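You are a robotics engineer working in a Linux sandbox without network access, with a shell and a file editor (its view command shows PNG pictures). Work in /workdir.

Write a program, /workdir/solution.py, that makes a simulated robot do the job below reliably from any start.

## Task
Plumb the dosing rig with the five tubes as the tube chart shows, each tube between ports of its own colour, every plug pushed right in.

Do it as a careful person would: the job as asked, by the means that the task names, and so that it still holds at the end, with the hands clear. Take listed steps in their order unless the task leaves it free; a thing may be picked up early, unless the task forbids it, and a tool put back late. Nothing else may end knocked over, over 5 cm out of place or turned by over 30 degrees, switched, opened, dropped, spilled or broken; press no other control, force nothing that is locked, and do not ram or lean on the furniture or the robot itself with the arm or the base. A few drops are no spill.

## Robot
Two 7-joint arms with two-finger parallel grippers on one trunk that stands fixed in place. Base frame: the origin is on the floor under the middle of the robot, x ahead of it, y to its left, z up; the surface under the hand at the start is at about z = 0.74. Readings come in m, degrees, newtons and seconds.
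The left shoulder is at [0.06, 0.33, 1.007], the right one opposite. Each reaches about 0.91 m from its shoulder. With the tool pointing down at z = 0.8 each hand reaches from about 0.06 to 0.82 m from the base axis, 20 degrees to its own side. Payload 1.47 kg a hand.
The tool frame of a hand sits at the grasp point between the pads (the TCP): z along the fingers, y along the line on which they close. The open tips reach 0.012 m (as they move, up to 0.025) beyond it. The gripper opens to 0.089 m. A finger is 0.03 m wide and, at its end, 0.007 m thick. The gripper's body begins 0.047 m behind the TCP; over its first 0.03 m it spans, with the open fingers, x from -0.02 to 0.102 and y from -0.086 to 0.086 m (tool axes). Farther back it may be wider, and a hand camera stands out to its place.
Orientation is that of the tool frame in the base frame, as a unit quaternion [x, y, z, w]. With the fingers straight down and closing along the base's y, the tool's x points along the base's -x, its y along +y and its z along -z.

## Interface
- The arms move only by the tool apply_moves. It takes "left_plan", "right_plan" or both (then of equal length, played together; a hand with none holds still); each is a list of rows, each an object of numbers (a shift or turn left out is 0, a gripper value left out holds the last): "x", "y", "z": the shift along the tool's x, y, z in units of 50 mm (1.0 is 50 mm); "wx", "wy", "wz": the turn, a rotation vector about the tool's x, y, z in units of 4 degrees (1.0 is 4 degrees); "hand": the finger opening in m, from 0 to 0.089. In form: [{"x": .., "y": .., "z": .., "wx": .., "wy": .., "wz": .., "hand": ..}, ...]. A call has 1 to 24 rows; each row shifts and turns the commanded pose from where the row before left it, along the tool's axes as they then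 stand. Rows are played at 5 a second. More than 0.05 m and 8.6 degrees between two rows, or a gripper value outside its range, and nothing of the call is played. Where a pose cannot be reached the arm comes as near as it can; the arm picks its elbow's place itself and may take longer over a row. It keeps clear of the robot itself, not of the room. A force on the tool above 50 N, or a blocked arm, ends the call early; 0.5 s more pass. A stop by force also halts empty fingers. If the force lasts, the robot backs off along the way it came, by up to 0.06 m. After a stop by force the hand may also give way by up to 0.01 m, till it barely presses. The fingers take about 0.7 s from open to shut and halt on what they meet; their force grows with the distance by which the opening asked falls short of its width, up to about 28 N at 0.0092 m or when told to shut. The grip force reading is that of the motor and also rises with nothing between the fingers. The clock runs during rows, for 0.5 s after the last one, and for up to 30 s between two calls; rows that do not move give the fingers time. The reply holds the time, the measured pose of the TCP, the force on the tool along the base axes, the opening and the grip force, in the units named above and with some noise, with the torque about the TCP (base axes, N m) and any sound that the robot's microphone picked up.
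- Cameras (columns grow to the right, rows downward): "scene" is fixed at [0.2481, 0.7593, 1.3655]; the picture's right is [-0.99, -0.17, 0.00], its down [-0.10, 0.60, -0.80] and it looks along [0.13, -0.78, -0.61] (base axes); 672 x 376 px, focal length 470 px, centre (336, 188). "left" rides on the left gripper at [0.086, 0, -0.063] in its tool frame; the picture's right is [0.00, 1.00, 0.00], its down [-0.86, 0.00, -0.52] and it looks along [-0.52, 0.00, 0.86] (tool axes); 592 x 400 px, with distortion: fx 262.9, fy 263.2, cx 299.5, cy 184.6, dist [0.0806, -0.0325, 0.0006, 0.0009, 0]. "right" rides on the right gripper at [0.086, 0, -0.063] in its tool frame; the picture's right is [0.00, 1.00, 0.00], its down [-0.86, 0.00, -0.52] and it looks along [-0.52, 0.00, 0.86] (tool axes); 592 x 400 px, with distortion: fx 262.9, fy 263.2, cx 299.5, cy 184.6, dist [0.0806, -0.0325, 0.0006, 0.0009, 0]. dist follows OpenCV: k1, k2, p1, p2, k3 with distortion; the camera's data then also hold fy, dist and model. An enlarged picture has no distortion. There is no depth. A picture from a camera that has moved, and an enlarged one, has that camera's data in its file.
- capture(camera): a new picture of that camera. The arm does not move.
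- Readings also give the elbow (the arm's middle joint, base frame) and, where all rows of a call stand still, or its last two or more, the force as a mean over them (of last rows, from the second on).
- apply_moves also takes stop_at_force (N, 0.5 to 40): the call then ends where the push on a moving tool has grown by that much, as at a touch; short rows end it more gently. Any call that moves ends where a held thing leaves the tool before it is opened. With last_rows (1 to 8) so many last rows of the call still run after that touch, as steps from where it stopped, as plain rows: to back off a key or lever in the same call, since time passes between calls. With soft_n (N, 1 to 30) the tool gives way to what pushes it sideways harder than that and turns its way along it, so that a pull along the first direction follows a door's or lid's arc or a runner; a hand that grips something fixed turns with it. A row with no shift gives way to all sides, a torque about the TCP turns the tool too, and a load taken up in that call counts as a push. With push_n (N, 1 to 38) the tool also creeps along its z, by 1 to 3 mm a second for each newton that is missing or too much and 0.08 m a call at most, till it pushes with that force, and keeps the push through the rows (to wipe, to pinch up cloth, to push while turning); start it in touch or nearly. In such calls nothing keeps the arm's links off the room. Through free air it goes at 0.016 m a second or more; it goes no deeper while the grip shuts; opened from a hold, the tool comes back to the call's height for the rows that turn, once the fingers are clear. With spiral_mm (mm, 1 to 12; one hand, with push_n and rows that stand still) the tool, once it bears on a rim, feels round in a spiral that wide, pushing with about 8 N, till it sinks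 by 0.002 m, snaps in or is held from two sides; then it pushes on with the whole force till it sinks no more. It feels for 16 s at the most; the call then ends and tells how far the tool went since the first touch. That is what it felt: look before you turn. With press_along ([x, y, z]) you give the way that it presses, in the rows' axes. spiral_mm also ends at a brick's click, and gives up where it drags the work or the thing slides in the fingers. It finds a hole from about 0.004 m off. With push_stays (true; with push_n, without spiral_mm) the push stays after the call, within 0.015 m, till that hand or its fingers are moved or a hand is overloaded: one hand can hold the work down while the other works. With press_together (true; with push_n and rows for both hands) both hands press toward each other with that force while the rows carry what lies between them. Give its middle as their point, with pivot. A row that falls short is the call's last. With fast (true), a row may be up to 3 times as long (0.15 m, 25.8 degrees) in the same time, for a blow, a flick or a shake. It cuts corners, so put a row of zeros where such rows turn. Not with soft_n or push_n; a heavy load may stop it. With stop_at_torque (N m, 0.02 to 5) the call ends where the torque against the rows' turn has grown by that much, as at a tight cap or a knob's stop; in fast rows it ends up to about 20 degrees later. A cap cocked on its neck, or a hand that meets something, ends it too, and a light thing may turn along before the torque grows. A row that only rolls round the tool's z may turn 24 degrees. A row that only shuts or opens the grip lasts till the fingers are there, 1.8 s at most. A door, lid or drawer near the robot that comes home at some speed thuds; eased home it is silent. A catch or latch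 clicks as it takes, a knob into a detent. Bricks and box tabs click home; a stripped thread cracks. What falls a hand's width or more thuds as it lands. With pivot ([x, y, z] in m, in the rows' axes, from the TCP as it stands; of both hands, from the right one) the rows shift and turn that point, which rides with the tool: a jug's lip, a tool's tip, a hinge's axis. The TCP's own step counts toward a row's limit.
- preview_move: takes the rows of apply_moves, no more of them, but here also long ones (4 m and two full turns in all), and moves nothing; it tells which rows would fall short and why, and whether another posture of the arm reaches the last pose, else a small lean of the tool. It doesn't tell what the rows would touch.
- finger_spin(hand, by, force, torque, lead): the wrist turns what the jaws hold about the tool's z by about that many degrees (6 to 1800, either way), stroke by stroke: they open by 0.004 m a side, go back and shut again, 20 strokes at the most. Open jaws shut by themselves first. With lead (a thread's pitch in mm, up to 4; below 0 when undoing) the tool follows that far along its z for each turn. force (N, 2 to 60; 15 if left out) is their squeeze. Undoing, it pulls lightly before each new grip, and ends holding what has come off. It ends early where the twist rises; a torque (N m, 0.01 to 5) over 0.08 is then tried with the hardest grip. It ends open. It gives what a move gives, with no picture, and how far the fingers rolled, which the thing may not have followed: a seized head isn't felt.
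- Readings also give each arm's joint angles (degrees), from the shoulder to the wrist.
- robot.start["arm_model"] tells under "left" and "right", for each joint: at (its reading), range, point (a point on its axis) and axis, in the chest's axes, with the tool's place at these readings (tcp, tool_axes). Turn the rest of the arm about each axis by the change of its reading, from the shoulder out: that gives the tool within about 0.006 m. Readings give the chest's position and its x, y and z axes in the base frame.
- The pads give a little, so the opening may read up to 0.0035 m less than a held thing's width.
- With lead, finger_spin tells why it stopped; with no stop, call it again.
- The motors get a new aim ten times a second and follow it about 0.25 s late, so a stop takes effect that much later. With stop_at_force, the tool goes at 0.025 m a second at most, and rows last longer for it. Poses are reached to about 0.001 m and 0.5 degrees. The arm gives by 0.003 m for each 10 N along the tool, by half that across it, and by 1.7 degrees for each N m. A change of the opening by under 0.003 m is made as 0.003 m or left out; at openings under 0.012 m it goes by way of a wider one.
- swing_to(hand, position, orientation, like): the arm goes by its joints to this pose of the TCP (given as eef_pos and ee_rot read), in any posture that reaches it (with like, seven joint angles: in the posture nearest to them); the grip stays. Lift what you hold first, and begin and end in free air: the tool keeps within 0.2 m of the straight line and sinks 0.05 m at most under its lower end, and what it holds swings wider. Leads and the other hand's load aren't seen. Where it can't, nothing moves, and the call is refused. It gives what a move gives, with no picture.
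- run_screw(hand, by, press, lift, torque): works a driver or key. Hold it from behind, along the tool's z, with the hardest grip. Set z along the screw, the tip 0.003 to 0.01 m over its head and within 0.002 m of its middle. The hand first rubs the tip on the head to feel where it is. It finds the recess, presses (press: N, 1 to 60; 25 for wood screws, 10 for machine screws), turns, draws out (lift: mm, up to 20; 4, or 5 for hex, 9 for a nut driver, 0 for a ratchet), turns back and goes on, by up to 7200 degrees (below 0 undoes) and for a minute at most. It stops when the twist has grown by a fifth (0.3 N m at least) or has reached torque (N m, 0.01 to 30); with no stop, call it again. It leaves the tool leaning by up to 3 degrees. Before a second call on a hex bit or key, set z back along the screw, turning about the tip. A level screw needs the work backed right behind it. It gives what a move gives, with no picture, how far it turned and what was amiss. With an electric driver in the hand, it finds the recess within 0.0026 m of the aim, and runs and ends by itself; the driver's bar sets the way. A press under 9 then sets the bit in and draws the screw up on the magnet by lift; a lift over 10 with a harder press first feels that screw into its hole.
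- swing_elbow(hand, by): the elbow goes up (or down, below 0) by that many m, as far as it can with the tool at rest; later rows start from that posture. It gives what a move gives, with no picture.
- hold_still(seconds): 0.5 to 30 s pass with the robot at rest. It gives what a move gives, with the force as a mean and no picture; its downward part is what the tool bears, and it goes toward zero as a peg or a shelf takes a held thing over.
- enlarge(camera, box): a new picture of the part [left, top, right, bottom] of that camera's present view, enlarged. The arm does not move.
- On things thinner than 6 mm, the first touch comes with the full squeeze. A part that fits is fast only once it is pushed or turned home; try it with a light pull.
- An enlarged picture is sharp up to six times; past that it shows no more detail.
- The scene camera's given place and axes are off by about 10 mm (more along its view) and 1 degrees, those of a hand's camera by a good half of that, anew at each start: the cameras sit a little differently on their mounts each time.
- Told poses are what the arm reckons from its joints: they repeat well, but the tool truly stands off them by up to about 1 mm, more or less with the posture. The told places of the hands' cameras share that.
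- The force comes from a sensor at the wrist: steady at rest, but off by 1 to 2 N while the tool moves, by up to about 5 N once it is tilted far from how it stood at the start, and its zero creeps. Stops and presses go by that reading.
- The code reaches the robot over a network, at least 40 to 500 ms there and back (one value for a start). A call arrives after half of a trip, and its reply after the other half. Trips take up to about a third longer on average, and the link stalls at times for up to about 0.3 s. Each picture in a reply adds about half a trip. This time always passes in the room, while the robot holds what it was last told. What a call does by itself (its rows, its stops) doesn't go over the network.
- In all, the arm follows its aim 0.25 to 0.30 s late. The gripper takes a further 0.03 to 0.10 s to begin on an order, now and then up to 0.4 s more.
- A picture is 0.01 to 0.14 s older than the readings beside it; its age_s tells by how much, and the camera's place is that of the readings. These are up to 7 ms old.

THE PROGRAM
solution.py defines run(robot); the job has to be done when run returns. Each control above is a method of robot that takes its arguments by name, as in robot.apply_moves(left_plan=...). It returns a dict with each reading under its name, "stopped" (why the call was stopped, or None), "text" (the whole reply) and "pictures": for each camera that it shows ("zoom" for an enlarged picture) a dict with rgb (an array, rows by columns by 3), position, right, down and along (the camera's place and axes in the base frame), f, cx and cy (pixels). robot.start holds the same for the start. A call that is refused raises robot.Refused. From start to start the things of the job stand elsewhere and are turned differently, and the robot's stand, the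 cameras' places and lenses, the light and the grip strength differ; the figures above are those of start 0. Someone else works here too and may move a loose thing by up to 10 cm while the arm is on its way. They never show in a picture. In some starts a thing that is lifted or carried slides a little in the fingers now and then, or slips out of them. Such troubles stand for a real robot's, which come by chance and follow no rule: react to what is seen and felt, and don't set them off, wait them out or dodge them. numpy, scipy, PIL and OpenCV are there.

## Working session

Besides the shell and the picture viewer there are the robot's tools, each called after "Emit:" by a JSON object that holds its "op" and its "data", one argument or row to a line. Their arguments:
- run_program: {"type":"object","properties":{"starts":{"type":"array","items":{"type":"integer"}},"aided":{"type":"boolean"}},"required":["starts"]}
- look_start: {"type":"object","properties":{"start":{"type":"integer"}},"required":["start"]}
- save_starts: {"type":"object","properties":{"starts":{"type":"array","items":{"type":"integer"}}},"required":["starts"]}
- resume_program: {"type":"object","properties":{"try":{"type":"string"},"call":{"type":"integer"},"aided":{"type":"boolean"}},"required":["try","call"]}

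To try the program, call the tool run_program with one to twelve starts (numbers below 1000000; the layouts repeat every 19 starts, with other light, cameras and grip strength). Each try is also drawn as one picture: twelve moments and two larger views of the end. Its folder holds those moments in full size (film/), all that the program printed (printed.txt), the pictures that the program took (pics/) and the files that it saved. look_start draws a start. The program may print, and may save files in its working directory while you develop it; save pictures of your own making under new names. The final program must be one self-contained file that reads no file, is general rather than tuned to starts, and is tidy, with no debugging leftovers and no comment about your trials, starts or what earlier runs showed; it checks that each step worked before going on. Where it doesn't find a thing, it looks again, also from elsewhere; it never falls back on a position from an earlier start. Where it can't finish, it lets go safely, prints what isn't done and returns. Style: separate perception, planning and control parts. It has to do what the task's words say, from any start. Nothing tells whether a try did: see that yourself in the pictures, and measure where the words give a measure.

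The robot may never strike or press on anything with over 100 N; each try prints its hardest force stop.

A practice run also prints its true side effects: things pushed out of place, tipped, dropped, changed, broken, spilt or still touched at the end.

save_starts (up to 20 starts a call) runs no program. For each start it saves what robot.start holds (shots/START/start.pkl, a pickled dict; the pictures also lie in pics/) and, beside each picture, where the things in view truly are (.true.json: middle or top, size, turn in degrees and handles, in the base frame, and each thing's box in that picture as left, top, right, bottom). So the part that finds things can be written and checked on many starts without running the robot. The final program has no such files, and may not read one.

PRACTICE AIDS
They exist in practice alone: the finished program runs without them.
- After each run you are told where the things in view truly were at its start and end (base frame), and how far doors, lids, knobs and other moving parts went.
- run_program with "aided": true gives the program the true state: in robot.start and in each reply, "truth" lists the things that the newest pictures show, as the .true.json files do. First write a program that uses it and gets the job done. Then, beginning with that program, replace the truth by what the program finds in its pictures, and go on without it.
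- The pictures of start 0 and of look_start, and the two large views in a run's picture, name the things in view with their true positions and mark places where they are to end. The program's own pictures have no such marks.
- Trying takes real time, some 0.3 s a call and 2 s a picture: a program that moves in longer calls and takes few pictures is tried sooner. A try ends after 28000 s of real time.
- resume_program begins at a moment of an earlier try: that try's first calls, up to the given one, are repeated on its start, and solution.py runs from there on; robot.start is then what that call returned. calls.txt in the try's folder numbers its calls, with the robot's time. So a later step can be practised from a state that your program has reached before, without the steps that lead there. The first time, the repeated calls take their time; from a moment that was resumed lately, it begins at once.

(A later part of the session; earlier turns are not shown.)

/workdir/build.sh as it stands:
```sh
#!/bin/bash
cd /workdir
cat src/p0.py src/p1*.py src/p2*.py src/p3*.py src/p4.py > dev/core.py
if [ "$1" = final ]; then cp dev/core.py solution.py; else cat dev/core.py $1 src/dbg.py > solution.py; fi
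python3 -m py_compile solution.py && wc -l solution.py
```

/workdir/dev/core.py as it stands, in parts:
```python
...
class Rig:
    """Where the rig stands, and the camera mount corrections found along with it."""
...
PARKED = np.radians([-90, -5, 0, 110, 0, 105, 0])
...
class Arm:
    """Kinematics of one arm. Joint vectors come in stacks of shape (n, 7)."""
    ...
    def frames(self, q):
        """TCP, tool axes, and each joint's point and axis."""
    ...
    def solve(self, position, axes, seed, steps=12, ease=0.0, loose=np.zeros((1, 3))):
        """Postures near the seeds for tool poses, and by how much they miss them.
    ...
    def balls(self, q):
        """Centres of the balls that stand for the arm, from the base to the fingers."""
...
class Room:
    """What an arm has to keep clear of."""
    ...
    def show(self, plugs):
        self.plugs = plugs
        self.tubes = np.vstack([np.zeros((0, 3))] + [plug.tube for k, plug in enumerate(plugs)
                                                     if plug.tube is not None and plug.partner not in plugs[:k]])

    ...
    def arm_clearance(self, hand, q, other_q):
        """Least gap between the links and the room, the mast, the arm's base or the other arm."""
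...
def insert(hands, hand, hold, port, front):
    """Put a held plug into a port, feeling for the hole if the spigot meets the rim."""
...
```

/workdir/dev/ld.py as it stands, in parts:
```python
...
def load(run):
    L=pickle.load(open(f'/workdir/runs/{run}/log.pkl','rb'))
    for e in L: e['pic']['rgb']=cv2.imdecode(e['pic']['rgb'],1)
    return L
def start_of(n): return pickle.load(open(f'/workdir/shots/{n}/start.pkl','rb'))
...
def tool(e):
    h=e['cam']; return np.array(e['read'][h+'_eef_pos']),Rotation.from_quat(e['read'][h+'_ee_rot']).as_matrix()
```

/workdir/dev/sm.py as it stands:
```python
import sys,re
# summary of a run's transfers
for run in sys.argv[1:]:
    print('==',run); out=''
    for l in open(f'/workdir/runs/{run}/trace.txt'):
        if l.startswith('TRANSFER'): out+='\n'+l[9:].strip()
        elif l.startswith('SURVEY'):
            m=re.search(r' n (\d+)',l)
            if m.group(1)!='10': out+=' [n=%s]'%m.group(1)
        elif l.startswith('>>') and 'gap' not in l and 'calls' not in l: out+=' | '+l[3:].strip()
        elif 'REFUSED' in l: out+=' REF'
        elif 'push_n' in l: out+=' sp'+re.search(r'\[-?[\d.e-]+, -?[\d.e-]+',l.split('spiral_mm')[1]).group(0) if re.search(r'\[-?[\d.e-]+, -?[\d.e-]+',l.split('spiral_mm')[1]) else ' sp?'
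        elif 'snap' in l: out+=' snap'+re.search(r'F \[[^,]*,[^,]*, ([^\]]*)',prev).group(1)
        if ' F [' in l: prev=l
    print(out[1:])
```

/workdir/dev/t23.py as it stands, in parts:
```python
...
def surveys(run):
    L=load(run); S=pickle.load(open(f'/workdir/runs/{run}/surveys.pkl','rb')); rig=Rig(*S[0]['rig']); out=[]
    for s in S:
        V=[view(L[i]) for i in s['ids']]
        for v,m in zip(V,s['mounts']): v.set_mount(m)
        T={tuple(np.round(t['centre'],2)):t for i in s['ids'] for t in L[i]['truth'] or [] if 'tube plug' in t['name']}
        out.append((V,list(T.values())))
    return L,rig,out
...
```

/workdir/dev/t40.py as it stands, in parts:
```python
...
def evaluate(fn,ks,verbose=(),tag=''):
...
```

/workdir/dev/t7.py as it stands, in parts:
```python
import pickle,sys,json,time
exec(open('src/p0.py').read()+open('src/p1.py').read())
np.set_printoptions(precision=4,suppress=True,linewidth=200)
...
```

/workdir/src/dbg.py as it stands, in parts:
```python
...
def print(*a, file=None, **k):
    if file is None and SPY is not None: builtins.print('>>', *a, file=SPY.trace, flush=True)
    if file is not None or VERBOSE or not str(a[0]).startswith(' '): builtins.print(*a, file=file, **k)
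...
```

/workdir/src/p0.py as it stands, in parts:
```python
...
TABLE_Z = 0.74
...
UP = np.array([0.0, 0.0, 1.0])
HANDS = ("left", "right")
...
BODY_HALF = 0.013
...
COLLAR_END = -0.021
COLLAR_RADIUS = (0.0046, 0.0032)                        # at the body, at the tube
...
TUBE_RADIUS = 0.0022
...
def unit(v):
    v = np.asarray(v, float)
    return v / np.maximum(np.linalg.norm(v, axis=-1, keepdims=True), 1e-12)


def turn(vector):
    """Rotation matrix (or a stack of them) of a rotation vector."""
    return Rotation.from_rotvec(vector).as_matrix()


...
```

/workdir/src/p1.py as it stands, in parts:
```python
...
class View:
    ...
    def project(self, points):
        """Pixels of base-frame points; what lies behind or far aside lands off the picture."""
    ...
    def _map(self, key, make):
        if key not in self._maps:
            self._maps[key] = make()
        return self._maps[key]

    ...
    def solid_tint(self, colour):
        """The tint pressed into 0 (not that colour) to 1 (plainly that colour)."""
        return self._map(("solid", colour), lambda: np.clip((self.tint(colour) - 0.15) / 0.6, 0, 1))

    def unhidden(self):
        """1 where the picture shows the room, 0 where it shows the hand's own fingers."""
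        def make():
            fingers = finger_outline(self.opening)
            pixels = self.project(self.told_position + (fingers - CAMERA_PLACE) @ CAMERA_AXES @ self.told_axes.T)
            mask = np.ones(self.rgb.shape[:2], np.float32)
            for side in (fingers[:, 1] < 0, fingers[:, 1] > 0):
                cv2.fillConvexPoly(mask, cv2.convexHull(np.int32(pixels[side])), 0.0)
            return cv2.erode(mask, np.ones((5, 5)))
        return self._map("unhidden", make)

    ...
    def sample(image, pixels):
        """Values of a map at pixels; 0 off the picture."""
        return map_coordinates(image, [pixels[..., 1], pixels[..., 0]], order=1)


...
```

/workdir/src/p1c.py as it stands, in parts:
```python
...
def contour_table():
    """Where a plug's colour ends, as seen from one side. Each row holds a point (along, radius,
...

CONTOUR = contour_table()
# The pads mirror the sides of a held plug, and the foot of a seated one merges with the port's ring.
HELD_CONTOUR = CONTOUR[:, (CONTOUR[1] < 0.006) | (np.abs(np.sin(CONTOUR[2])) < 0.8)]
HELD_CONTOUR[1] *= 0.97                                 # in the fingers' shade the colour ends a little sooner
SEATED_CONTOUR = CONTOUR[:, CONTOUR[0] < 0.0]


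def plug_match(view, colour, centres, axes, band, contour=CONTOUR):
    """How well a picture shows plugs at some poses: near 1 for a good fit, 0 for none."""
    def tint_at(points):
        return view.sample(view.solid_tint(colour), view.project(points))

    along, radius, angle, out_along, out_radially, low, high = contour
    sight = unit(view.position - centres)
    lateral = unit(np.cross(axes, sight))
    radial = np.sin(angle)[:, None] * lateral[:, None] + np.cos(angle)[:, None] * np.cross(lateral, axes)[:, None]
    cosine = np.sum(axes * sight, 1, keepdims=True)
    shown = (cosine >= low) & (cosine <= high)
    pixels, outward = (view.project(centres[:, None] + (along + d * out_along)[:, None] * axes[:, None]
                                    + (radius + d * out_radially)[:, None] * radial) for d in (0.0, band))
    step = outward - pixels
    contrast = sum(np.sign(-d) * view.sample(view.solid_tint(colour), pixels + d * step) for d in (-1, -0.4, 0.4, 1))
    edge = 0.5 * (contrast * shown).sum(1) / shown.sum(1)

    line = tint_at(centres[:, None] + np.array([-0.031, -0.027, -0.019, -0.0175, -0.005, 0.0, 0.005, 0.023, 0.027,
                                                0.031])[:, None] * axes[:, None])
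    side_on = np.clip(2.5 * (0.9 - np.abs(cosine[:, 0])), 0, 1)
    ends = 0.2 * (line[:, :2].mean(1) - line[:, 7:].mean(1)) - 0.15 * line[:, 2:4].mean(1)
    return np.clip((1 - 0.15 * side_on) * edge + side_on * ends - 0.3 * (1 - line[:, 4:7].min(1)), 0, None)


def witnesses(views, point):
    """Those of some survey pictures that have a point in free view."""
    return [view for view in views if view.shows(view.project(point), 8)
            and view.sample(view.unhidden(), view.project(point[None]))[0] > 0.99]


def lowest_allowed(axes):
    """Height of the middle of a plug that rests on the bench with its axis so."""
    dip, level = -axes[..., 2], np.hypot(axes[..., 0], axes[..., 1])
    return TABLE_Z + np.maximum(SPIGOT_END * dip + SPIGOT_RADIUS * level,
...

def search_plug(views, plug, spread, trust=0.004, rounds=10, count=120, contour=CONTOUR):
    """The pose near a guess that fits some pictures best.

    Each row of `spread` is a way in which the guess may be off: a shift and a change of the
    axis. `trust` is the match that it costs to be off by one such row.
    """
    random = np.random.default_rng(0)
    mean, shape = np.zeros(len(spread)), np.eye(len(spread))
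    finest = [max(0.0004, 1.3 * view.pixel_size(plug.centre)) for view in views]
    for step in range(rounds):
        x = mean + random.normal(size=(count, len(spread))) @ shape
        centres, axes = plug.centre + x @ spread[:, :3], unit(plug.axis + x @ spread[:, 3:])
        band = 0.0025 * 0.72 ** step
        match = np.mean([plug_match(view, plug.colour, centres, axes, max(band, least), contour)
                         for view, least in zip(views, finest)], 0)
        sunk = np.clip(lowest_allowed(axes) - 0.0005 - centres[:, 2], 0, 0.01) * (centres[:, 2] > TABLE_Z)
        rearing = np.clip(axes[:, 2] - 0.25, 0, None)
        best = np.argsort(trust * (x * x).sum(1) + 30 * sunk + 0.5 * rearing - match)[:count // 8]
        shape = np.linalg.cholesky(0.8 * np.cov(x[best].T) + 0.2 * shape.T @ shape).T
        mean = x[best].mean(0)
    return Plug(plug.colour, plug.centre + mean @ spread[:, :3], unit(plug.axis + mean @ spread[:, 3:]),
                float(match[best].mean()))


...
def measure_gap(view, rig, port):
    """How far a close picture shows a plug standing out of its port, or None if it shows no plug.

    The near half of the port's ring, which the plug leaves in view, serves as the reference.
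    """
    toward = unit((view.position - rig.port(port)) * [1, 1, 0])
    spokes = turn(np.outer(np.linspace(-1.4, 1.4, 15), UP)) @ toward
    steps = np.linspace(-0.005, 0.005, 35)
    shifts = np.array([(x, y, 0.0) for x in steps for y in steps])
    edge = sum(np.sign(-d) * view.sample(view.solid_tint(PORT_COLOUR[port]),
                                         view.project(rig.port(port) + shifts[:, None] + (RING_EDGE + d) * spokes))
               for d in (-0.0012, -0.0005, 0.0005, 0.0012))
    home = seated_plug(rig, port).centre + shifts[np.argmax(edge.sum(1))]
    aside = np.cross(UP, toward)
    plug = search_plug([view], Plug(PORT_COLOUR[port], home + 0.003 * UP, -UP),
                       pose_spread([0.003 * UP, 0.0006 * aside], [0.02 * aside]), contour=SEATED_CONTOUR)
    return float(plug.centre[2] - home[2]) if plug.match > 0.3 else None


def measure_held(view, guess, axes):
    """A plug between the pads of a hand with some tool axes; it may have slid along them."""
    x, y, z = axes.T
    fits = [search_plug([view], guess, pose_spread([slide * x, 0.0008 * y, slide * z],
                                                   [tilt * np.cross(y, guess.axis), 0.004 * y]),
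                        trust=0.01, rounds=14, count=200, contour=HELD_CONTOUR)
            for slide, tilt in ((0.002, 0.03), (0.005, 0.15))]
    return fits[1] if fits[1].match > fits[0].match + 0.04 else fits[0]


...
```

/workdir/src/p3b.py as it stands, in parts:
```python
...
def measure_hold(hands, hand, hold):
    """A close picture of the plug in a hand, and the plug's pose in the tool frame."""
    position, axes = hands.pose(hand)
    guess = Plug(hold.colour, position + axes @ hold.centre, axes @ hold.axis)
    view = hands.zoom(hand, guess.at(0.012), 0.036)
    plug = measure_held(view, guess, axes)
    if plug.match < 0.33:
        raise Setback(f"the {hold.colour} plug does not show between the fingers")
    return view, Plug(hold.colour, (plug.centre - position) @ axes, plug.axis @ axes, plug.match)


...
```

View /workdir/dev/v.png

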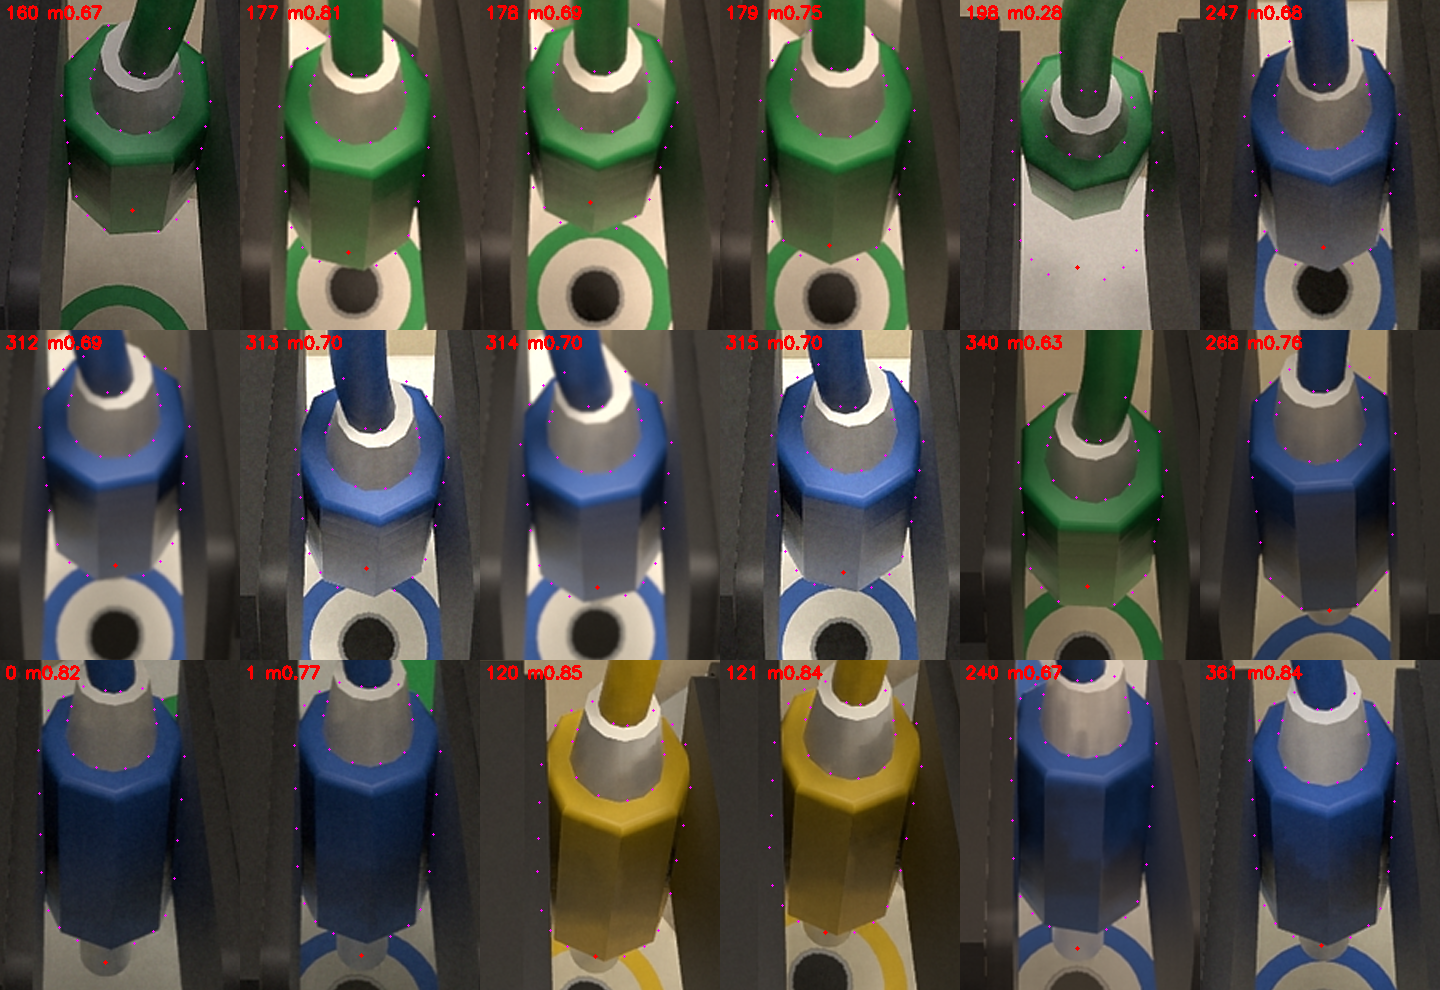

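```bash
cd /workdir && python3 - <<'E'
import re
s=open('src/p1c.py').read()
old=s[s.index("CONTOUR = contour_table()"):s.index("def witnesses(")]
new='''CONTOUR = contour_table()
SEATED_CONTOUR = CONTOUR[:, CONTOUR[0] < 0.0]           # the foot of a seated plug merges with the port's ring
# The pads mirror the sides of a held plug, so only its two ends tell where it is.
HELD_NOSE = np.array([(0.0127, 0.0069, angle, 0.5, 0.85, -1, 1) for angle in np.linspace(-0.75, 0.75, 7)]).T
HELD_TAIL = np.array([(-0.0127, 0.0069, angle, -0.7, 0.7, -1, 1) for angle in (2.0, 2.34, -2.34, -2.0)]
                     + [(-BODY_HALF, COLLAR_RADIUS[0], angle, -0.7, -0.7, -1, 1) for angle in np.linspace(-1.4, 1.4, 6)]
                     + [(COLLAR_END, TUBE_RADIUS, angle, 0.7, 0.7, -1, 1) for angle in np.linspace(-0.9, 0.9, 4)]).T


def edge_steps(view, images, centres, axes, band, contour):
    """For plugs at some poses, by how much each of some maps falls across each point of a contour,
    and the weight of each point: 0 where it does not show."""
    along, radius, angle, out_along, out_radially, low, high = contour
    sight = unit(view.position - centres)
    lateral = unit(np.cross(axes, sight))
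    radial = np.sin(angle)[:, None] * lateral[:, None] + np.cos(angle)[:, None] * np.cross(lateral, axes)[:, None]
    cosine = np.sum(axes * sight, 1, keepdims=True)
    shown = (cosine >= low) & (cosine <= high)
    pixels, outward = (view.project(centres[:, None] + (along + d * out_along)[:, None] * axes[:, None]
                                    + (radius + d * out_radially)[:, None] * radial) for d in (0.0, band))
    falls = [sum(0.5 * np.sign(-d) * view.sample(image, pixels + d * (outward - pixels)) for d in (-1, -0.4, 0.4, 1))
             for image in images]
    return np.array(falls), shown / shown.sum(1, keepdims=True)


def plug_match(view, colour, centres, axes, band, contour=CONTOUR):
    """How well a picture shows plugs at some poses: near 1 for a good fit, 0 for none."""
    falls, weights = edge_steps(view, [view.solid_tint(colour)], centres, axes, band, contour)
    along = np.array([-0.031, -0.027, -0.019, -0.0175, -0.005, 0.0, 0.005, 0.023, 0.027, 0.031])
    line = view.sample(view.solid_tint(colour), view.project(centres[:, None] + along[:, None] * axes[:, None]))
    side_on = np.clip(2.5 * (0.9 - np.abs(np.sum(axes * unit(view.position - centres), 1))), 0, 1)
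    ends = 0.2 * (line[:, :2].mean(1) - line[:, 7:].mean(1)) - 0.15 * line[:, 2:4].mean(1)
    edge = (falls[0] * weights).sum(1)
    return np.clip((1 - 0.15 * side_on) * edge + side_on * ends - 0.3 * (1 - line[:, 4:7].min(1)), 0, None)


def seated_match(view, colour, centres, axes, band):
    return plug_match(view, colour, centres, axes, band, SEATED_CONTOUR)


def held_match(view, colour, centres, axes, band):
    """Like plug_match, for a plug in the hand. It is seen from behind, so that its sides mirror
    the rig and lose their colour: any sharp change of shade will do for the nose."""
    tail = edge_steps(view, [view.solid_tint(colour)], centres, axes, band, HELD_TAIL)[0][0]
    nose = edge_steps(view, view.shades(), centres, axes, min(band, 0.001), HELD_NOSE)[0]
    return 0.6 * tail.mean(1) + 0.4 * np.tanh(np.linalg.norm(nose, axis=0) / 0.3).mean(1)


'''
s=s.replace(old,new)
s=s.replace("count=120, contour=CONTOUR):","count=120, judge=plug_match):")
s=s.replace("""np.mean([plug_match(view, plug.colour, centres, axes, max(band, least), contour)
                         for view, least in zip(views, finest)], 0)""","""np.mean([judge(view, plug.colour, centres, axes, max(band, least))
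                         for view, least in zip(views, finest)], 0)""")
s=s.replace("contour=SEATED_CONTOUR)\n    return float","judge=seated_match)\n    return float").replace("contour=HELD_CONTOUR)","judge=held_match)")
open('src/p1c.py','w').write(s)
s=open('src/p1.py').read()
s=s.replace('''    def unhidden(self):''','''    def shades(self):
        """Red, green and blue on a logarithmic scale."""
        return self._map("shades", lambda: cv2.split(np.log(cv2.GaussianBlur(np.float32(self.rgb), (0, 0), 0.7) + 10)))

    def unhidden(self):''')
open('src/p1.py','w').write(s)
s=open('src/p3b.py').read()
s=s.replace("if plug.match < 0.33:","if plug.match < 0.5:")
open('src/p3b.py','w').write(s)
E
./build.sh dev/notes.py && cd dev && python3 - <<'E'
from t40 import *
o=evaluate(lambda v,g,R,e:measure_held(v,g,R),range(0,len(D),2),tag='new')
print(o[(o[:,1]<0.6)|(np.abs(o[:,2])>2.5)])
E
cd ..; grep -B7 -A7 "snap" runs/024_start2/trace.txt | sed -n 1,32p | cut -c1-170
```

```text
1924 solution.py
new match [0.27 0.71 0.82] tilt err [-16.6  -1.4   0.7   1.7   2.1] dz [-3.6 -2.5 -0.6  0.7  9.4]
[[198.       0.2688 -16.6394  -2.7376   9.4311]]
50 apply r t 92.3 w115+1.5 [0.4624, 0.0437, 0.8353] q [70, 49, -1, 96, -74, 93, 146] F [0.7, -2.2, 1.4] o 0.0148  
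51 hold_ r t 93.5 w116+0.9 [0.4625, 0.0434, 0.8353] q [70, 49, -1, 96, -74, 93, 146] F [0.8, -2.2, 1.3] M [0.19, 0.2, 0.2] o 0.0148  
52 apply r t 95.2 w117+1.8 [0.4629, 0.0438, 0.8284] q [70, 50, -1, 96, -74, 93, 146] F [0.2, -2.2, 1.5] o 0.0148 {'stop_at_force': 2.5} ["stopped in row 5 (right hand): t
53 apply r t 97.9 w119+4.2 [0.4617, 0.0442, 0.8207] q [70, 52, -2, 95, -74, 94, 148] F [0.7, -2.0, 2.7] o 0.0148 {'push_n': 10, 'spiral_mm': 5} ['the right : [-0.0007, 0.
54 apply r t 99.2 w123+1.7 [0.4616, 0.0443, 0.8206] q [71, 52, -2, 94, -74, 94, 148] F [-2.0, -3.6, 10.0] M [0.06, 0.18, 0.13] o 0.0148  
55 apply r t 100.5 w125+0.9 [0.4615, 0.0443, 0.8205] q [71, 52, -2, 94, -74, 94, 148] F [-1.7, -3.1, 13.0] M [0.05, 0.11, 0.16] o 0.0148  
56 apply r t 101.8 w126+1.4 [0.4616, 0.044, 0.8198] q [71, 52, -2, 94, -73, 94, 148] F [-2.0, -3.5, 15.8] M [0.01, 0.08, 0.14] o 0.0148  
57 apply r t 103.0 w127+1.9 [0.4615, 0.0439, 0.8157] q [70, 53, -2, 94, -73, 94, 148] F [2.1, -1.7, 10.1] M [0.12, 0.07, 0.23] o 0.0148  ['heard: snap']
58 apply r t 104.5 w129+1.4 [0.4615, 0.0439, 0.8157] q [70, 53, -2, 94, -73, 94, 148] F [0.6, -2.2, 1.7] o 0.0256  
59 apply r t 106.0 w130+1.1 [0.4354, 0.0608, 0.8167] q [73, 53, 0, 92, -71, 96, 147] F [0.7, -2.1, 1.4] o 0.0256  
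60 enlarge {'camera': 'right', 'box': [192, 135, 399, 274]} view 16
     fit m0.64 moved [-0.2 -0.3 -3.3] 0.8 deg axis [ 0.008  0.011 -1.   ] truth [ 0.9 -0.1  0.3]
>>    gap 5 -0.0003061864062305908
61 apply r t 109.9 w132+2.1 [0.4194, 0.072, 0.8885] q [74, 44, 0, 95, -70, 100, 142] F [0.7, -2.1, 1.4] o 0.0256 {'stop_at_force': 12} 
62 swing r t 112.7 w134+1.6 [0.3868, -0.0727, 1.037] q [30, -21, 11, 129, -6, 61, 44] F [0.3, -0.5, 0.6] o 0.0256  
--
119 apply l t 219.6 w240+1.3 [0.4768, -0.0682, 0.8085] q [44, 47, 26, 112, -108, 94, 152] F [-2.5, 2.2, 9.6] M [0.17, -0.34, 0.07] o 0.0148  
120 apply l t 220.9 w242+1.3 [0.4766, -0.0681, 0.8083] q [44, 47, 26, 112, -108, 94, 152] F [-1.9, 1.3, 12.2] M [0.16, -0.38, 0.08] o 0.0148  
121 apply l t 222.2 w243+1.1 [0.4765, -0.068, 0.8079] q [44, 47, 26, 112, -108, 94, 152] F [-1.5, 0.5, 14.9] M [0.14, -0.43, 0.05] o 0.0148  
122 apply l t 223.4 w244+1.5 [0.4765, -0.0681, 0.8075] q [44, 47, 26, 112, -108, 94, 152] F [-2.5, 1.3, 18.3] M [0.17, -0.41, 0.08] o 0.0148  
123 apply l t 224.7 w246+1.9 [0.4767, -0.0684, 0.8069] q [44, 47, 26, 112, -108, 94, 152] F [-0.7, 0.8, 19.4] M [0.14, -0.49, 0.04] o 0.0148  
124 apply l t 226.0 w247+1.1 [0.4766, -0.0683, 0.8067] q [44, 47, 26, 112, -108, 94, 152] F [0.2, 0.1, 20.5] M [0.14, -0.54, 0.02] o 0.0148  
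125 apply l t 227.3 w248+1.5 [0.4767, -0.0683, 0.8062] q [44, 47, 26, 112, -108, 94, 152] F [-0.8, 1.0, 24.3] M [0.17, -0.52, 0.06] o 0.0148  
126 apply l t 228.5 w250+1.8 [0.4775, -0.0679, 0.8023] q [44, 47, 26, 112, -108, 93, 152] F [2.8, -2.0, 18.2] M [0.03, -0.51, -0.01] o 0.0148  ['heard: snap']
127 apply l t 230.0 w252+1.6 [0.4775, -0.0679, 0.8023] q [44, 47, 26, 112, -108, 93, 152] F [0.4, -0.1, -1.8] o 0.0256  
128 apply l t 231.5 w253+0.9 [0.4469, -0.0704, 0.7989] q [46, 47, 28, 114, -105, 95, 153] F [2.4, 0.7, 1.8] o 0.0252  
129 enlarge {'camera': 'left', 'box': [205, 150, 400, 282]} view 31
     fit m0.64 moved [ 0.  -0.1 -3.4] 0.0 deg axis [ 0. -0. -1.] truth [-0.8 -0.2  0.4]
>>    gap 7 -0.0004020947130022323
130 apply l t 235.5 w255+2.6 [0.4258, -0.0755, 0.8704] q [45, 36, 32, 118, -99, 94, 147] F [0.4, -0.4, -1.8] o 0.0256 {'stop_at_force': 12} 
131 swing l t 238.3 w258+2.1 [0.3619, 0.1765, 1.0848] q [32, -32, 14, 133, -29, 78, 53] F [-1.2, -0.5, -0.1] o 0.0256  
--
```

```bash
cd /workdir && grep -n -i "blocked\|stopped by\|force stop" runs/024_*/trace.txt | cut -c1-260 | head -20; python3 - <<'E'
import pickle,numpy as np
st=pickle.load(open('/workdir/shots/0/start.pkl','rb')); m=st['arm_model']['left']; print(m['range'])
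import sys; sys.path.insert(0,'/workdir/dev')
from ld import *
a=Arm(st,'left'); tcp,tool,pts,ax=a.frames(np.radians([[0,0,0,90,0,90,0]])); print(((pts[0]-tcp[0])@tool[0]).round(3)); print((ax[0]@tool[0]).round(2))
E
```

```text
runs/024_start0/trace.txt:493:337 apply l t 627.4 w690+3.5 [0.4614, 0.2388, 0.832] q [-63, 84, 40, 160, -46, -79, -70] F [-0.9, 0.3, 2.2] o 0.0148 {'push_n': 10, 'spiral_mm': 5} ['the left : [-0.0004, 0.0001, -0.0048]', 'the left forearm leant on something, up
runs/024_start0/trace.txt:494:338 apply l t 628.5 w693+1.1 [0.4612, 0.2389, 0.8328] q [-63, 84, 40, 160, -46, -79, -70] F [-0.7, 0.5, 4.3] M [0.09, 0.16, -0.01] o 0.0148  ['the left forearm leant on something, up to 65 N', 'hardest press of base, trunk or arm 
runs/024_start0/trace.txt:495:339 apply l t 629.6 w694+1.3 [0.4611, 0.2389, 0.8332] q [-63, 84, 40, 160, -46, -79, -70] F [-2.7, 1.2, 3.7] M [0.11, 0.23, -0.03] o 0.0148  ['the left forearm leant on something, up to 56 N', 'hardest press of base, trunk or arm 
runs/024_start0/trace.txt:496:340 apply l t 630.8 w695+1.2 [0.4612, 0.2391, 0.8339] q [-63, 84, 40, 160, -47, -79, -70] F [-0.5, 0.8, 2.3] M [0.12, 0.19, 0.0] o 0.0148  ['the left forearm leant on something, up to 76 N', 'hardest press of base, trunk or arm so
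runs/024_start0/trace.txt:497:341 apply l t 632.0 w697+1.2 [0.4608, 0.2388, 0.8358] q [-63, 84, 40, 161, -47, -79, -70] F [-0.5, 0.9, 5.8] M [0.07, 0.12, -0.05] o 0.0148  ['the left forearm leant on something, up to 93 N', 'hardest press of base, trunk or arm 
runs/024_start0/trace.txt:498:342 apply l t 633.2 w698+1.3 [0.4606, 0.2389, 0.8369] q [-63, 84, 40, 160, -47, -79, -70] F [-2.0, 0.4, 4.3] M [0.12, 0.24, 0.02] o 0.0148  ['the left forearm leant on something, up to 76 N', 'hardest press of base, trunk or arm s
runs/024_start0/trace.txt:499:343 apply l t 634.3 w699+1.4 [0.4602, 0.2391, 0.8379] q [-63, 84, 40, 160, -48, -79, -70] F [-0.4, 0.4, 1.9] M [0.11, 0.24, -0.08] o 0.0148  ['the left forearm leant on something, up to 53 N', 'hardest press of base, trunk or arm 
runs/024_start0/trace.txt:500:344 apply l t 635.5 w700+1.4 [0.4596, 0.2387, 0.8397] q [-63, 84, 40, 161, -48, -79, -70] F [-0.2, 0.3, 1.5] M [0.09, 0.19, -0.06] o 0.0148  ['the left forearm leant on something, up to 52 N', 'hardest press of base, trunk or arm 
runs/024_start0/trace.txt:501:345 apply l t 636.6 w702+1.2 [0.459, 0.2383, 0.8415] q [-63, 84, 40, 161, -49, -79, -70] F [-0.6, 0.4, 1.7] M [0.1, 0.21, -0.05] o 0.0148  ['the left forearm leant on something, up to 50 N', 'hardest press of base, trunk or arm so
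runs/024_start0/trace.txt:502:346 apply l t 637.8 w703+1.1 [0.4583, 0.2378, 0.8429] q [-63, 84, 40, 161, -49, -80, -70] F [-0.1, 0.1, 1.4] M [0.08, 0.18, -0.03] o 0.0148  ['the left forearm leant on something, up to 51 N', 'hardest press of base, trunk or arm 
runs/024_start0/trace.txt:503:347 apply l t 639.0 w704+1.2 [0.4578, 0.2375, 0.845] q [-63, 84, 40, 161, -49, -80, -70] F [-0.7, -0.2, 1.6] M [0.1, 0.19, 0.03] o 0.0148  ['the left forearm leant on something, up to 72 N', 'hardest press of base, trunk or arm so
runs/024_start0/trace.txt:504:348 apply l t 640.2 w705+1.2 [0.4573, 0.2375, 0.8457] q [-64, 84, 40, 161, -50, -80, -70] F [-0.4, 0.1, 2.0] M [0.12, 0.26, -0.03] o 0.0148  ['the left forearm leant on something, up to 28 N', 'hardest press of base, trunk or arm 
runs/024_start0/trace.txt:505:349 apply l t 641.4 w707+1.1 [0.4566, 0.2373, 0.8471] q [-63, 84, 40, 161, -50, -80, -70] F [-0.4, -0.1, 1.5] M [0.1, 0.2, 0.01] o 0.0148  ['the left forearm leant on something, up to 53 N', 'hardest press of base, trunk or arm so
runs/024_start0/trace.txt:506:350 apply l t 642.6 w708+1.2 [0.4566, 0.2372, 0.8467] q [-64, 85, 40, 161, -51, -79, -71] F [-0.3, 0.1, 2.2] M [0.14, 0.29, -0.04] o 0.0148  ['the left forearm leant on something, up to 48 N', 'hardest press of base, trunk or arm 
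runs/024_start0/trace.txt:507:351 apply l t 643.9 w709+1.2 [0.4556, 0.2367, 0.8489] q [-64, 85, 40, 161, -51, -79, -71] F [-0.4, 0.3, 1.8] M [0.11, 0.23, -0.06] o 0.0148  ['the left forearm leant on something, up to 52 N', 'hardest press of base, trunk or arm 
runs/024_start0/trace.txt:508:352 apply l t 645.1 w710+1.2 [0.4548, 0.2363, 0.8506] q [-64, 85, 40, 161, -52, -79, -71] F [-0.4, 0.5, 1.5] M [0.1, 0.2, -0.08] o 0.0148  ['the left forearm leant on something, up to 54 N', 'hardest press of base, trunk or arm so
runs/024_start0/trace.txt:509:353 apply l t 646.4 w711+1.3 [0.4546, 0.2359, 0.8502] q [-66, 86, 40, 161, -53, -78, -72] F [-0.6, 0.0, 2.4] M [0.15, 0.3, 0.0] o 0.0148  ['the left forearm leant on something, up to 38 N', 'hardest press of base, trunk or arm so 
runs/024_start15/trace.txt:708:481 swing r t 856.4 w917+1.9 [0.4374, -0.1402, 0.9753] q [44, 44, 7, 145, -122, 150, 138] F [0.0, -0.3, -0.6] o 0.0147  ['the right wrist leant on something, up to 48 N', 'hardest press of base, trunk or arm so far: 37 N', 'stops
runs/024_start15/trace.txt:720:>> setback: the right arm fell short: stopped (right hand): the arm was blocked (hand on something outside); the commanded pose is now the measured one
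runs/024_start15/trace.txt:788:540 apply r t 958.3 w1022+0.7 [0.5155, -0.2525, 0.8417] q [-62, 77, 45, 153, -42, -72, -60] F [-0.4, -0.2, -3.2] M [0.0, -0.01, 0.06] o 0.0147  ['the right forearm leant on something, up to 60 N', 'hardest press of base, trunk or
[[-175.0, 175.0], [-116.0, 118.0], [-175.0, 175.0], [-3.0, 181.0], [-175.0, 175.0], [-95.0, 178.0], [-175.0, 175.0]]
[[-0.471  0.     0.124]
 [-0.471  0.     0.124]
 [-0.471  0.    -0.169]
 [-0.419  0.    -0.169]
 [-0.076  0.    -0.247]
 [-0.076  0.    -0.247]
 [-0.     0.    -0.15 ]]
[[ 0.  0.  1.]
 [ 0. -1.  0.]
 [ 0. -0.  1.]
 [ 0. -1.  0.]
 [-1. -0.  0.]
 [ 0. -1. -0.]
 [-0.  0. -1.]]
```

```bash
cd /workdir/dev && cat > t43.py <<'E'
from ld import *
import re
st=start_of(15); a=Arm(st,'right')
q=np.radians([[44,44,7,145,-122,150,138]]); tcp,tool,pts,ax=a.frames(q)
print(tcp,tool[0][:,2]); print((a.balls(q)[0][:,2]-TABLE_Z).round(3))
os.system("sed -n 704,709p /workdir/runs/024_start15/trace.txt | cut -c1-150; grep -h leant /workdir/runs/024_start8/trace.txt | cut -c1-190 | head -3")
# exits
res={}
for run in sorted(os.listdir('/workdir/runs')):
    if not run.startswith('024'): continue
    st=start_of(int(run.split('start')[1])); arms={h:Arm(st,h) for h in HANDS}; room=Room(arms)
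    room.rig=Rig(*pickle.load(open(f'/workdir/runs/{run}/surveys.pkl','rb'))[0]['rig'])
    lines=open(f'/workdir/runs/{run}/trace.txt').read().split('\n')
    for i,l in enumerate(lines):
        if 'heard: snap' in l:
            h='left' if ' l t ' in l else 'right'; q0=np.radians([eval(re.search(r'q (\[.*?\])',l).group(1))]); p,R=(x[0] for x in arms[h].frames(q0)[:2])
            for back,tilt in itertools.product((0.05,0.07),(0,15,30)):
                ax=unit(np.cross(R[:,2],-UP)); p1=p-back*unit(R[:,2]*[1,1,0])+0.025*UP; p2=np.r_[p1[:2],TABLE_Z+0.22]
                q=q0; worst=0; gap=1
                for P,t in [(p+(p1-p)*s,0) for s in (0.5,1)]+[(p1+(p2-p1)*s,s) for s in (0.25,0.5,0.75,1)]:
                    q,m=arms[h].solve(P[None],(turn(ax*np.radians(tilt)*t)@R)[None],q,10,0.1); worst=max(worst,m[0]); gap=min(gap,room.arm_clearance(h,q,PARKED)[0])
                res.setdefault((back,tilt),[]).append((worst,gap,np.degrees(q[0,3])))
for k,v in res.items():
    v=np.array(v); print(k,len(v),'miss',np.percentile(v[:,0],[80,90,95,100]).round(4),'gap',np.percentile(v[:,1],[0,5,10]).round(3),'j4',np.percentile(v[:,2],[50,90,100]).round())
E
python3 t43.py
```

```text
478 swing r t 852.6 w913+1.5 [0.3972, -0.0224, 1.0479] q [77, 17, -15, 157, -139, 123, 93] F [0.2, -0.4, -0.8] o 0.0147  
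REFUSED swing_to it found no way there; nothing moved
479 swing r t 853.8 w915+1.4 [0.4085, -0.0592, 1.0398] q [72, 29, -14, 153, -132, 136, 108] F [0.2, -0.1, -0.8] o 0.0147  
480 swing r t 855.0 w916+1.4 [0.4031, -0.0885, 1.0256] q [67, 40, -13, 149, -126, 149, 123] F [0.3, 0.2, -0.7] o 0.0147  
481 swing r t 856.4 w917+1.9 [0.4374, -0.1402, 0.9753] q [44, 44, 7, 145, -122, 150, 138] F [0.0, -0.3, -0.6] o 0.0147  ['the right wrist leant on som
482 swing r t 857.9 w919+1.8 [0.4007, -0.0607, 1.0437] q [69, 39, -14, 145, -128, 148, 118] F [0.3, -0.1, -0.7] o 0.0147  ['hardest press of base, tru
540 swing r t 914.3 w970+2.0 [0.4471, -0.1549, 0.9631] q [38, 44, 12, 145, -123, 148, 141] F [1.1, 0.4, 0.1] o 0.0148  ['the right wrist leant on something, up to 30 N', 'stops so far: 2, th
541 swing r t 915.8 w972+1.8 [0.4032, -0.0887, 1.0254] q [67, 40, -13, 149, -126, 149, 123] F [1.0, 0.1, 0.3] o 0.0148  ['the right wrist leant on something, up to 8 N', 'stops so far: 2, th
[[ 0.4359 -0.1385  0.9767]] [ 0.6296 -0.0243  0.7765]
[0.117 0.267 0.341 0.415 0.442 0.388 0.309 0.23  0.161 0.092 0.046 0.105 0.155 0.194 0.233 0.22 ]
(0.05, 0) 121 miss [0.     0.     0.     0.0012] gap [-0.024 -0.006  0.006] j4 [121. 154. 178.]
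(0.05, 15) 121 miss [0.     0.     0.     0.0005] gap [-0.024 -0.006  0.006] j4 [120. 155. 178.]
(0.05, 30) 121 miss [0.     0.     0.     0.0001] gap [-0.024 -0.006  0.006] j4 [117. 152. 175.]
(0.07, 0) 121 miss [0.     0.     0.     0.0227] gap [-0.038 -0.022 -0.009] j4 [123. 163. 178.]
(0.07, 15) 121 miss [0.     0.     0.     0.0105] gap [-0.038 -0.022 -0.009] j4 [121. 160. 178.]
(0.07, 30) 121 miss [0.     0.     0.     0.0063] gap [-0.038 -0.022 -0.009] j4 [119. 154. 178.]
```

```bash
cd /workdir/dev && python3 st.py 024_start16 024_start4 2>&1 | cut -c1-200; python3 sm.py 024_start16 024_start4 | cut -c1-170
```

```text
024_start16 [ 0.5283 -0.0052  0.74    0.0015]
   yell [-0.074  0.179  0.008] [-0.12  0.99  0.08] m0.55 -> None 1.43
   yell [-0.032 -0.126  0.008] [ 0.16 -0.99  0.03] m0.47 -> None 1.43
  move 0.6 y [-0.07  0.18  0.01] 8 grips 0 
  move 2.1 y [-0.07  0.18  0.01] 9 grips 0 
  move 1.9 y [-0.03 -0.13  0.01] 8 grips 0 
  move 0.3 y [-0.03 -0.13  0.01] 9 grips 0 
024_start4 [ 0.4781  0.0956  0.74   -0.0022]
   yell [-0.046 -0.18   0.008] [ 0.   -1.    0.06] m0.59 -> None 0.44
   yell [-0.055  0.129  0.009] [-0.02  1.    0.07] m0.59 -> None 0.44
  move 2.0 y [-0.05 -0.18  0.01] 8 grips 0 
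  move 0.5 y [-0.05 -0.18  0.01] 9 grips 0 
  move 0.5 y [-0.06  0.13  0.01] 8 grips 0 
  move 2.1 y [-0.06  0.13  0.01] 9 grips 0 
== 024_start16
r g [-0.23 -0.11  0.01] dip -1 -> 2 cost 1.5 grip 0.3 sl 84 az -12 (0, 0) REF REF sp[-0.0008, 0.0004 snap28.0
r g [-0.1   0.25  0.02] dip 30 -> 0 cost 0.3 grip 0.0 sl 84 az 0 (0, 0) sp[-0.0007, -0.0007 snap28.5 [n=9]
r b [-0.13  0.11  0.01] dip -1 -> 1 cost 1.7 grip 0.3 sl 84 az 12 (0, 0) sp[-0.0004, 0.0001 snap16.3 [n=9]
l b [-0.12 -0.03  0.02] dip 39 -> 3 cost 2.2 grip 1.6 sl 84 az 0 (0, 0) sp[0.0003, -0.0005 snap14.0 [n=9]
l b [-0.15 -0.28  0.01] dip 0 -> 7 cost 2.2 grip 0.5 sl 80 az -24 (0, 1) sp[-0.0005, -0.0006 snap15.3 [n=9]
r b [-0.1   0.04  0.02] dip 29 -> 5 cost 0.9 grip 0.0 sl 84 az 0 (0, 1) sp[-0.0003, 0.0005 snap23.4 [n=9]
l g [-0.1  -0.2   0.01] dip 0 -> 6 cost 2.6 grip 0.4 sl 80 az -12 (0, 1) sp[-0.0003, -0.0006 snap15.3 [n=9]
r g [-0.11  0.06  0.02] dip 32 -> 4 cost 0.7 grip 0.0 sl 84 az 0 (0, 0) sp[-0.0006, -0.0002 snap15.6 [n=9] | not done: pump IN green has no plug; mixer OUT has no plug; s
== 024_start4
r b [-0.11  0.04  0.01] dip 0 -> 5 cost 1.7 grip 0.3 sl 84 az 24 (0, 0) sp[-0.0016, -0.0002 snap21.9
l b [-0.09 -0.25  0.02] dip 31 -> 7 cost 0.5 grip 0.0 sl 80 az 0 (0, 0) sp[0.0025, 0.0014 snap14.7
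l b [-0.2  -0.24  0.01] dip -5 -> 3 cost 2.3 grip 0.3 sl 84 az -36 (0, 0) sp[0.0012, 0.0004 snap12.2
l b [-0.16  0.15  0.02] dip 33 -> 1 cost 2.7 grip 1.1 sl 70 az 36 (0, 0) | setback: the blue plug does not show between the fingers
r b [-0.16  0.15  0.02] dip 28 -> 1 cost 2.1 grip 1.8 sl 70 az 0 (0, 0) | setback: the blue plug does not show between the fingers
l b [-0.16  0.15  0.02] dip 33 -> 1 cost 4.0 grip 2.6 sl 70 az 36 (0, 0) | setback: the blue plug does not show between the fingers
r b [-0.17  0.15  0.02] dip 36 -> 1 cost 3.9 grip 3.4 sl 70 az 0 (0, 0) | setback: the blue plug does not show between the fingers
r b [-0.17  0.15  0.02] dip 27 -> 1 cost 4.8 grip 4.1 sl 84 az -12 (0, 0) sp[-0.0007, -0.0002 snap15.9
l g [-0.17  0.27  0.01] dip 5 -> 4 cost 3.0 grip 0.0 sl 84 az 0 (0, 1) REF REF sp[-0.0006, 0.0002 snap18.4
l g [-0.09 -0.21  0.02] dip 33 -> 6 cost 1.3 grip 0.0 sl 80 az -12 (0, 0) sp[0.0002, -0.0005 snap13.6
l g [-0.22  0.18  0.01] dip -3 -> 0 cost 5.6 grip 0.3 sl 84 az 50 (0, 1) sp[-0.0003, 0.0006 snap18.3
r g [-0.1   0.03  0.02] dip 38 -> 2 cost 0.5 grip 0.0 sl 84 az 0 (0, 0) sp[-0.0003, 0.0005 snap15.3 | not done: mixer OUT has no plug; spray IN has no plug
```

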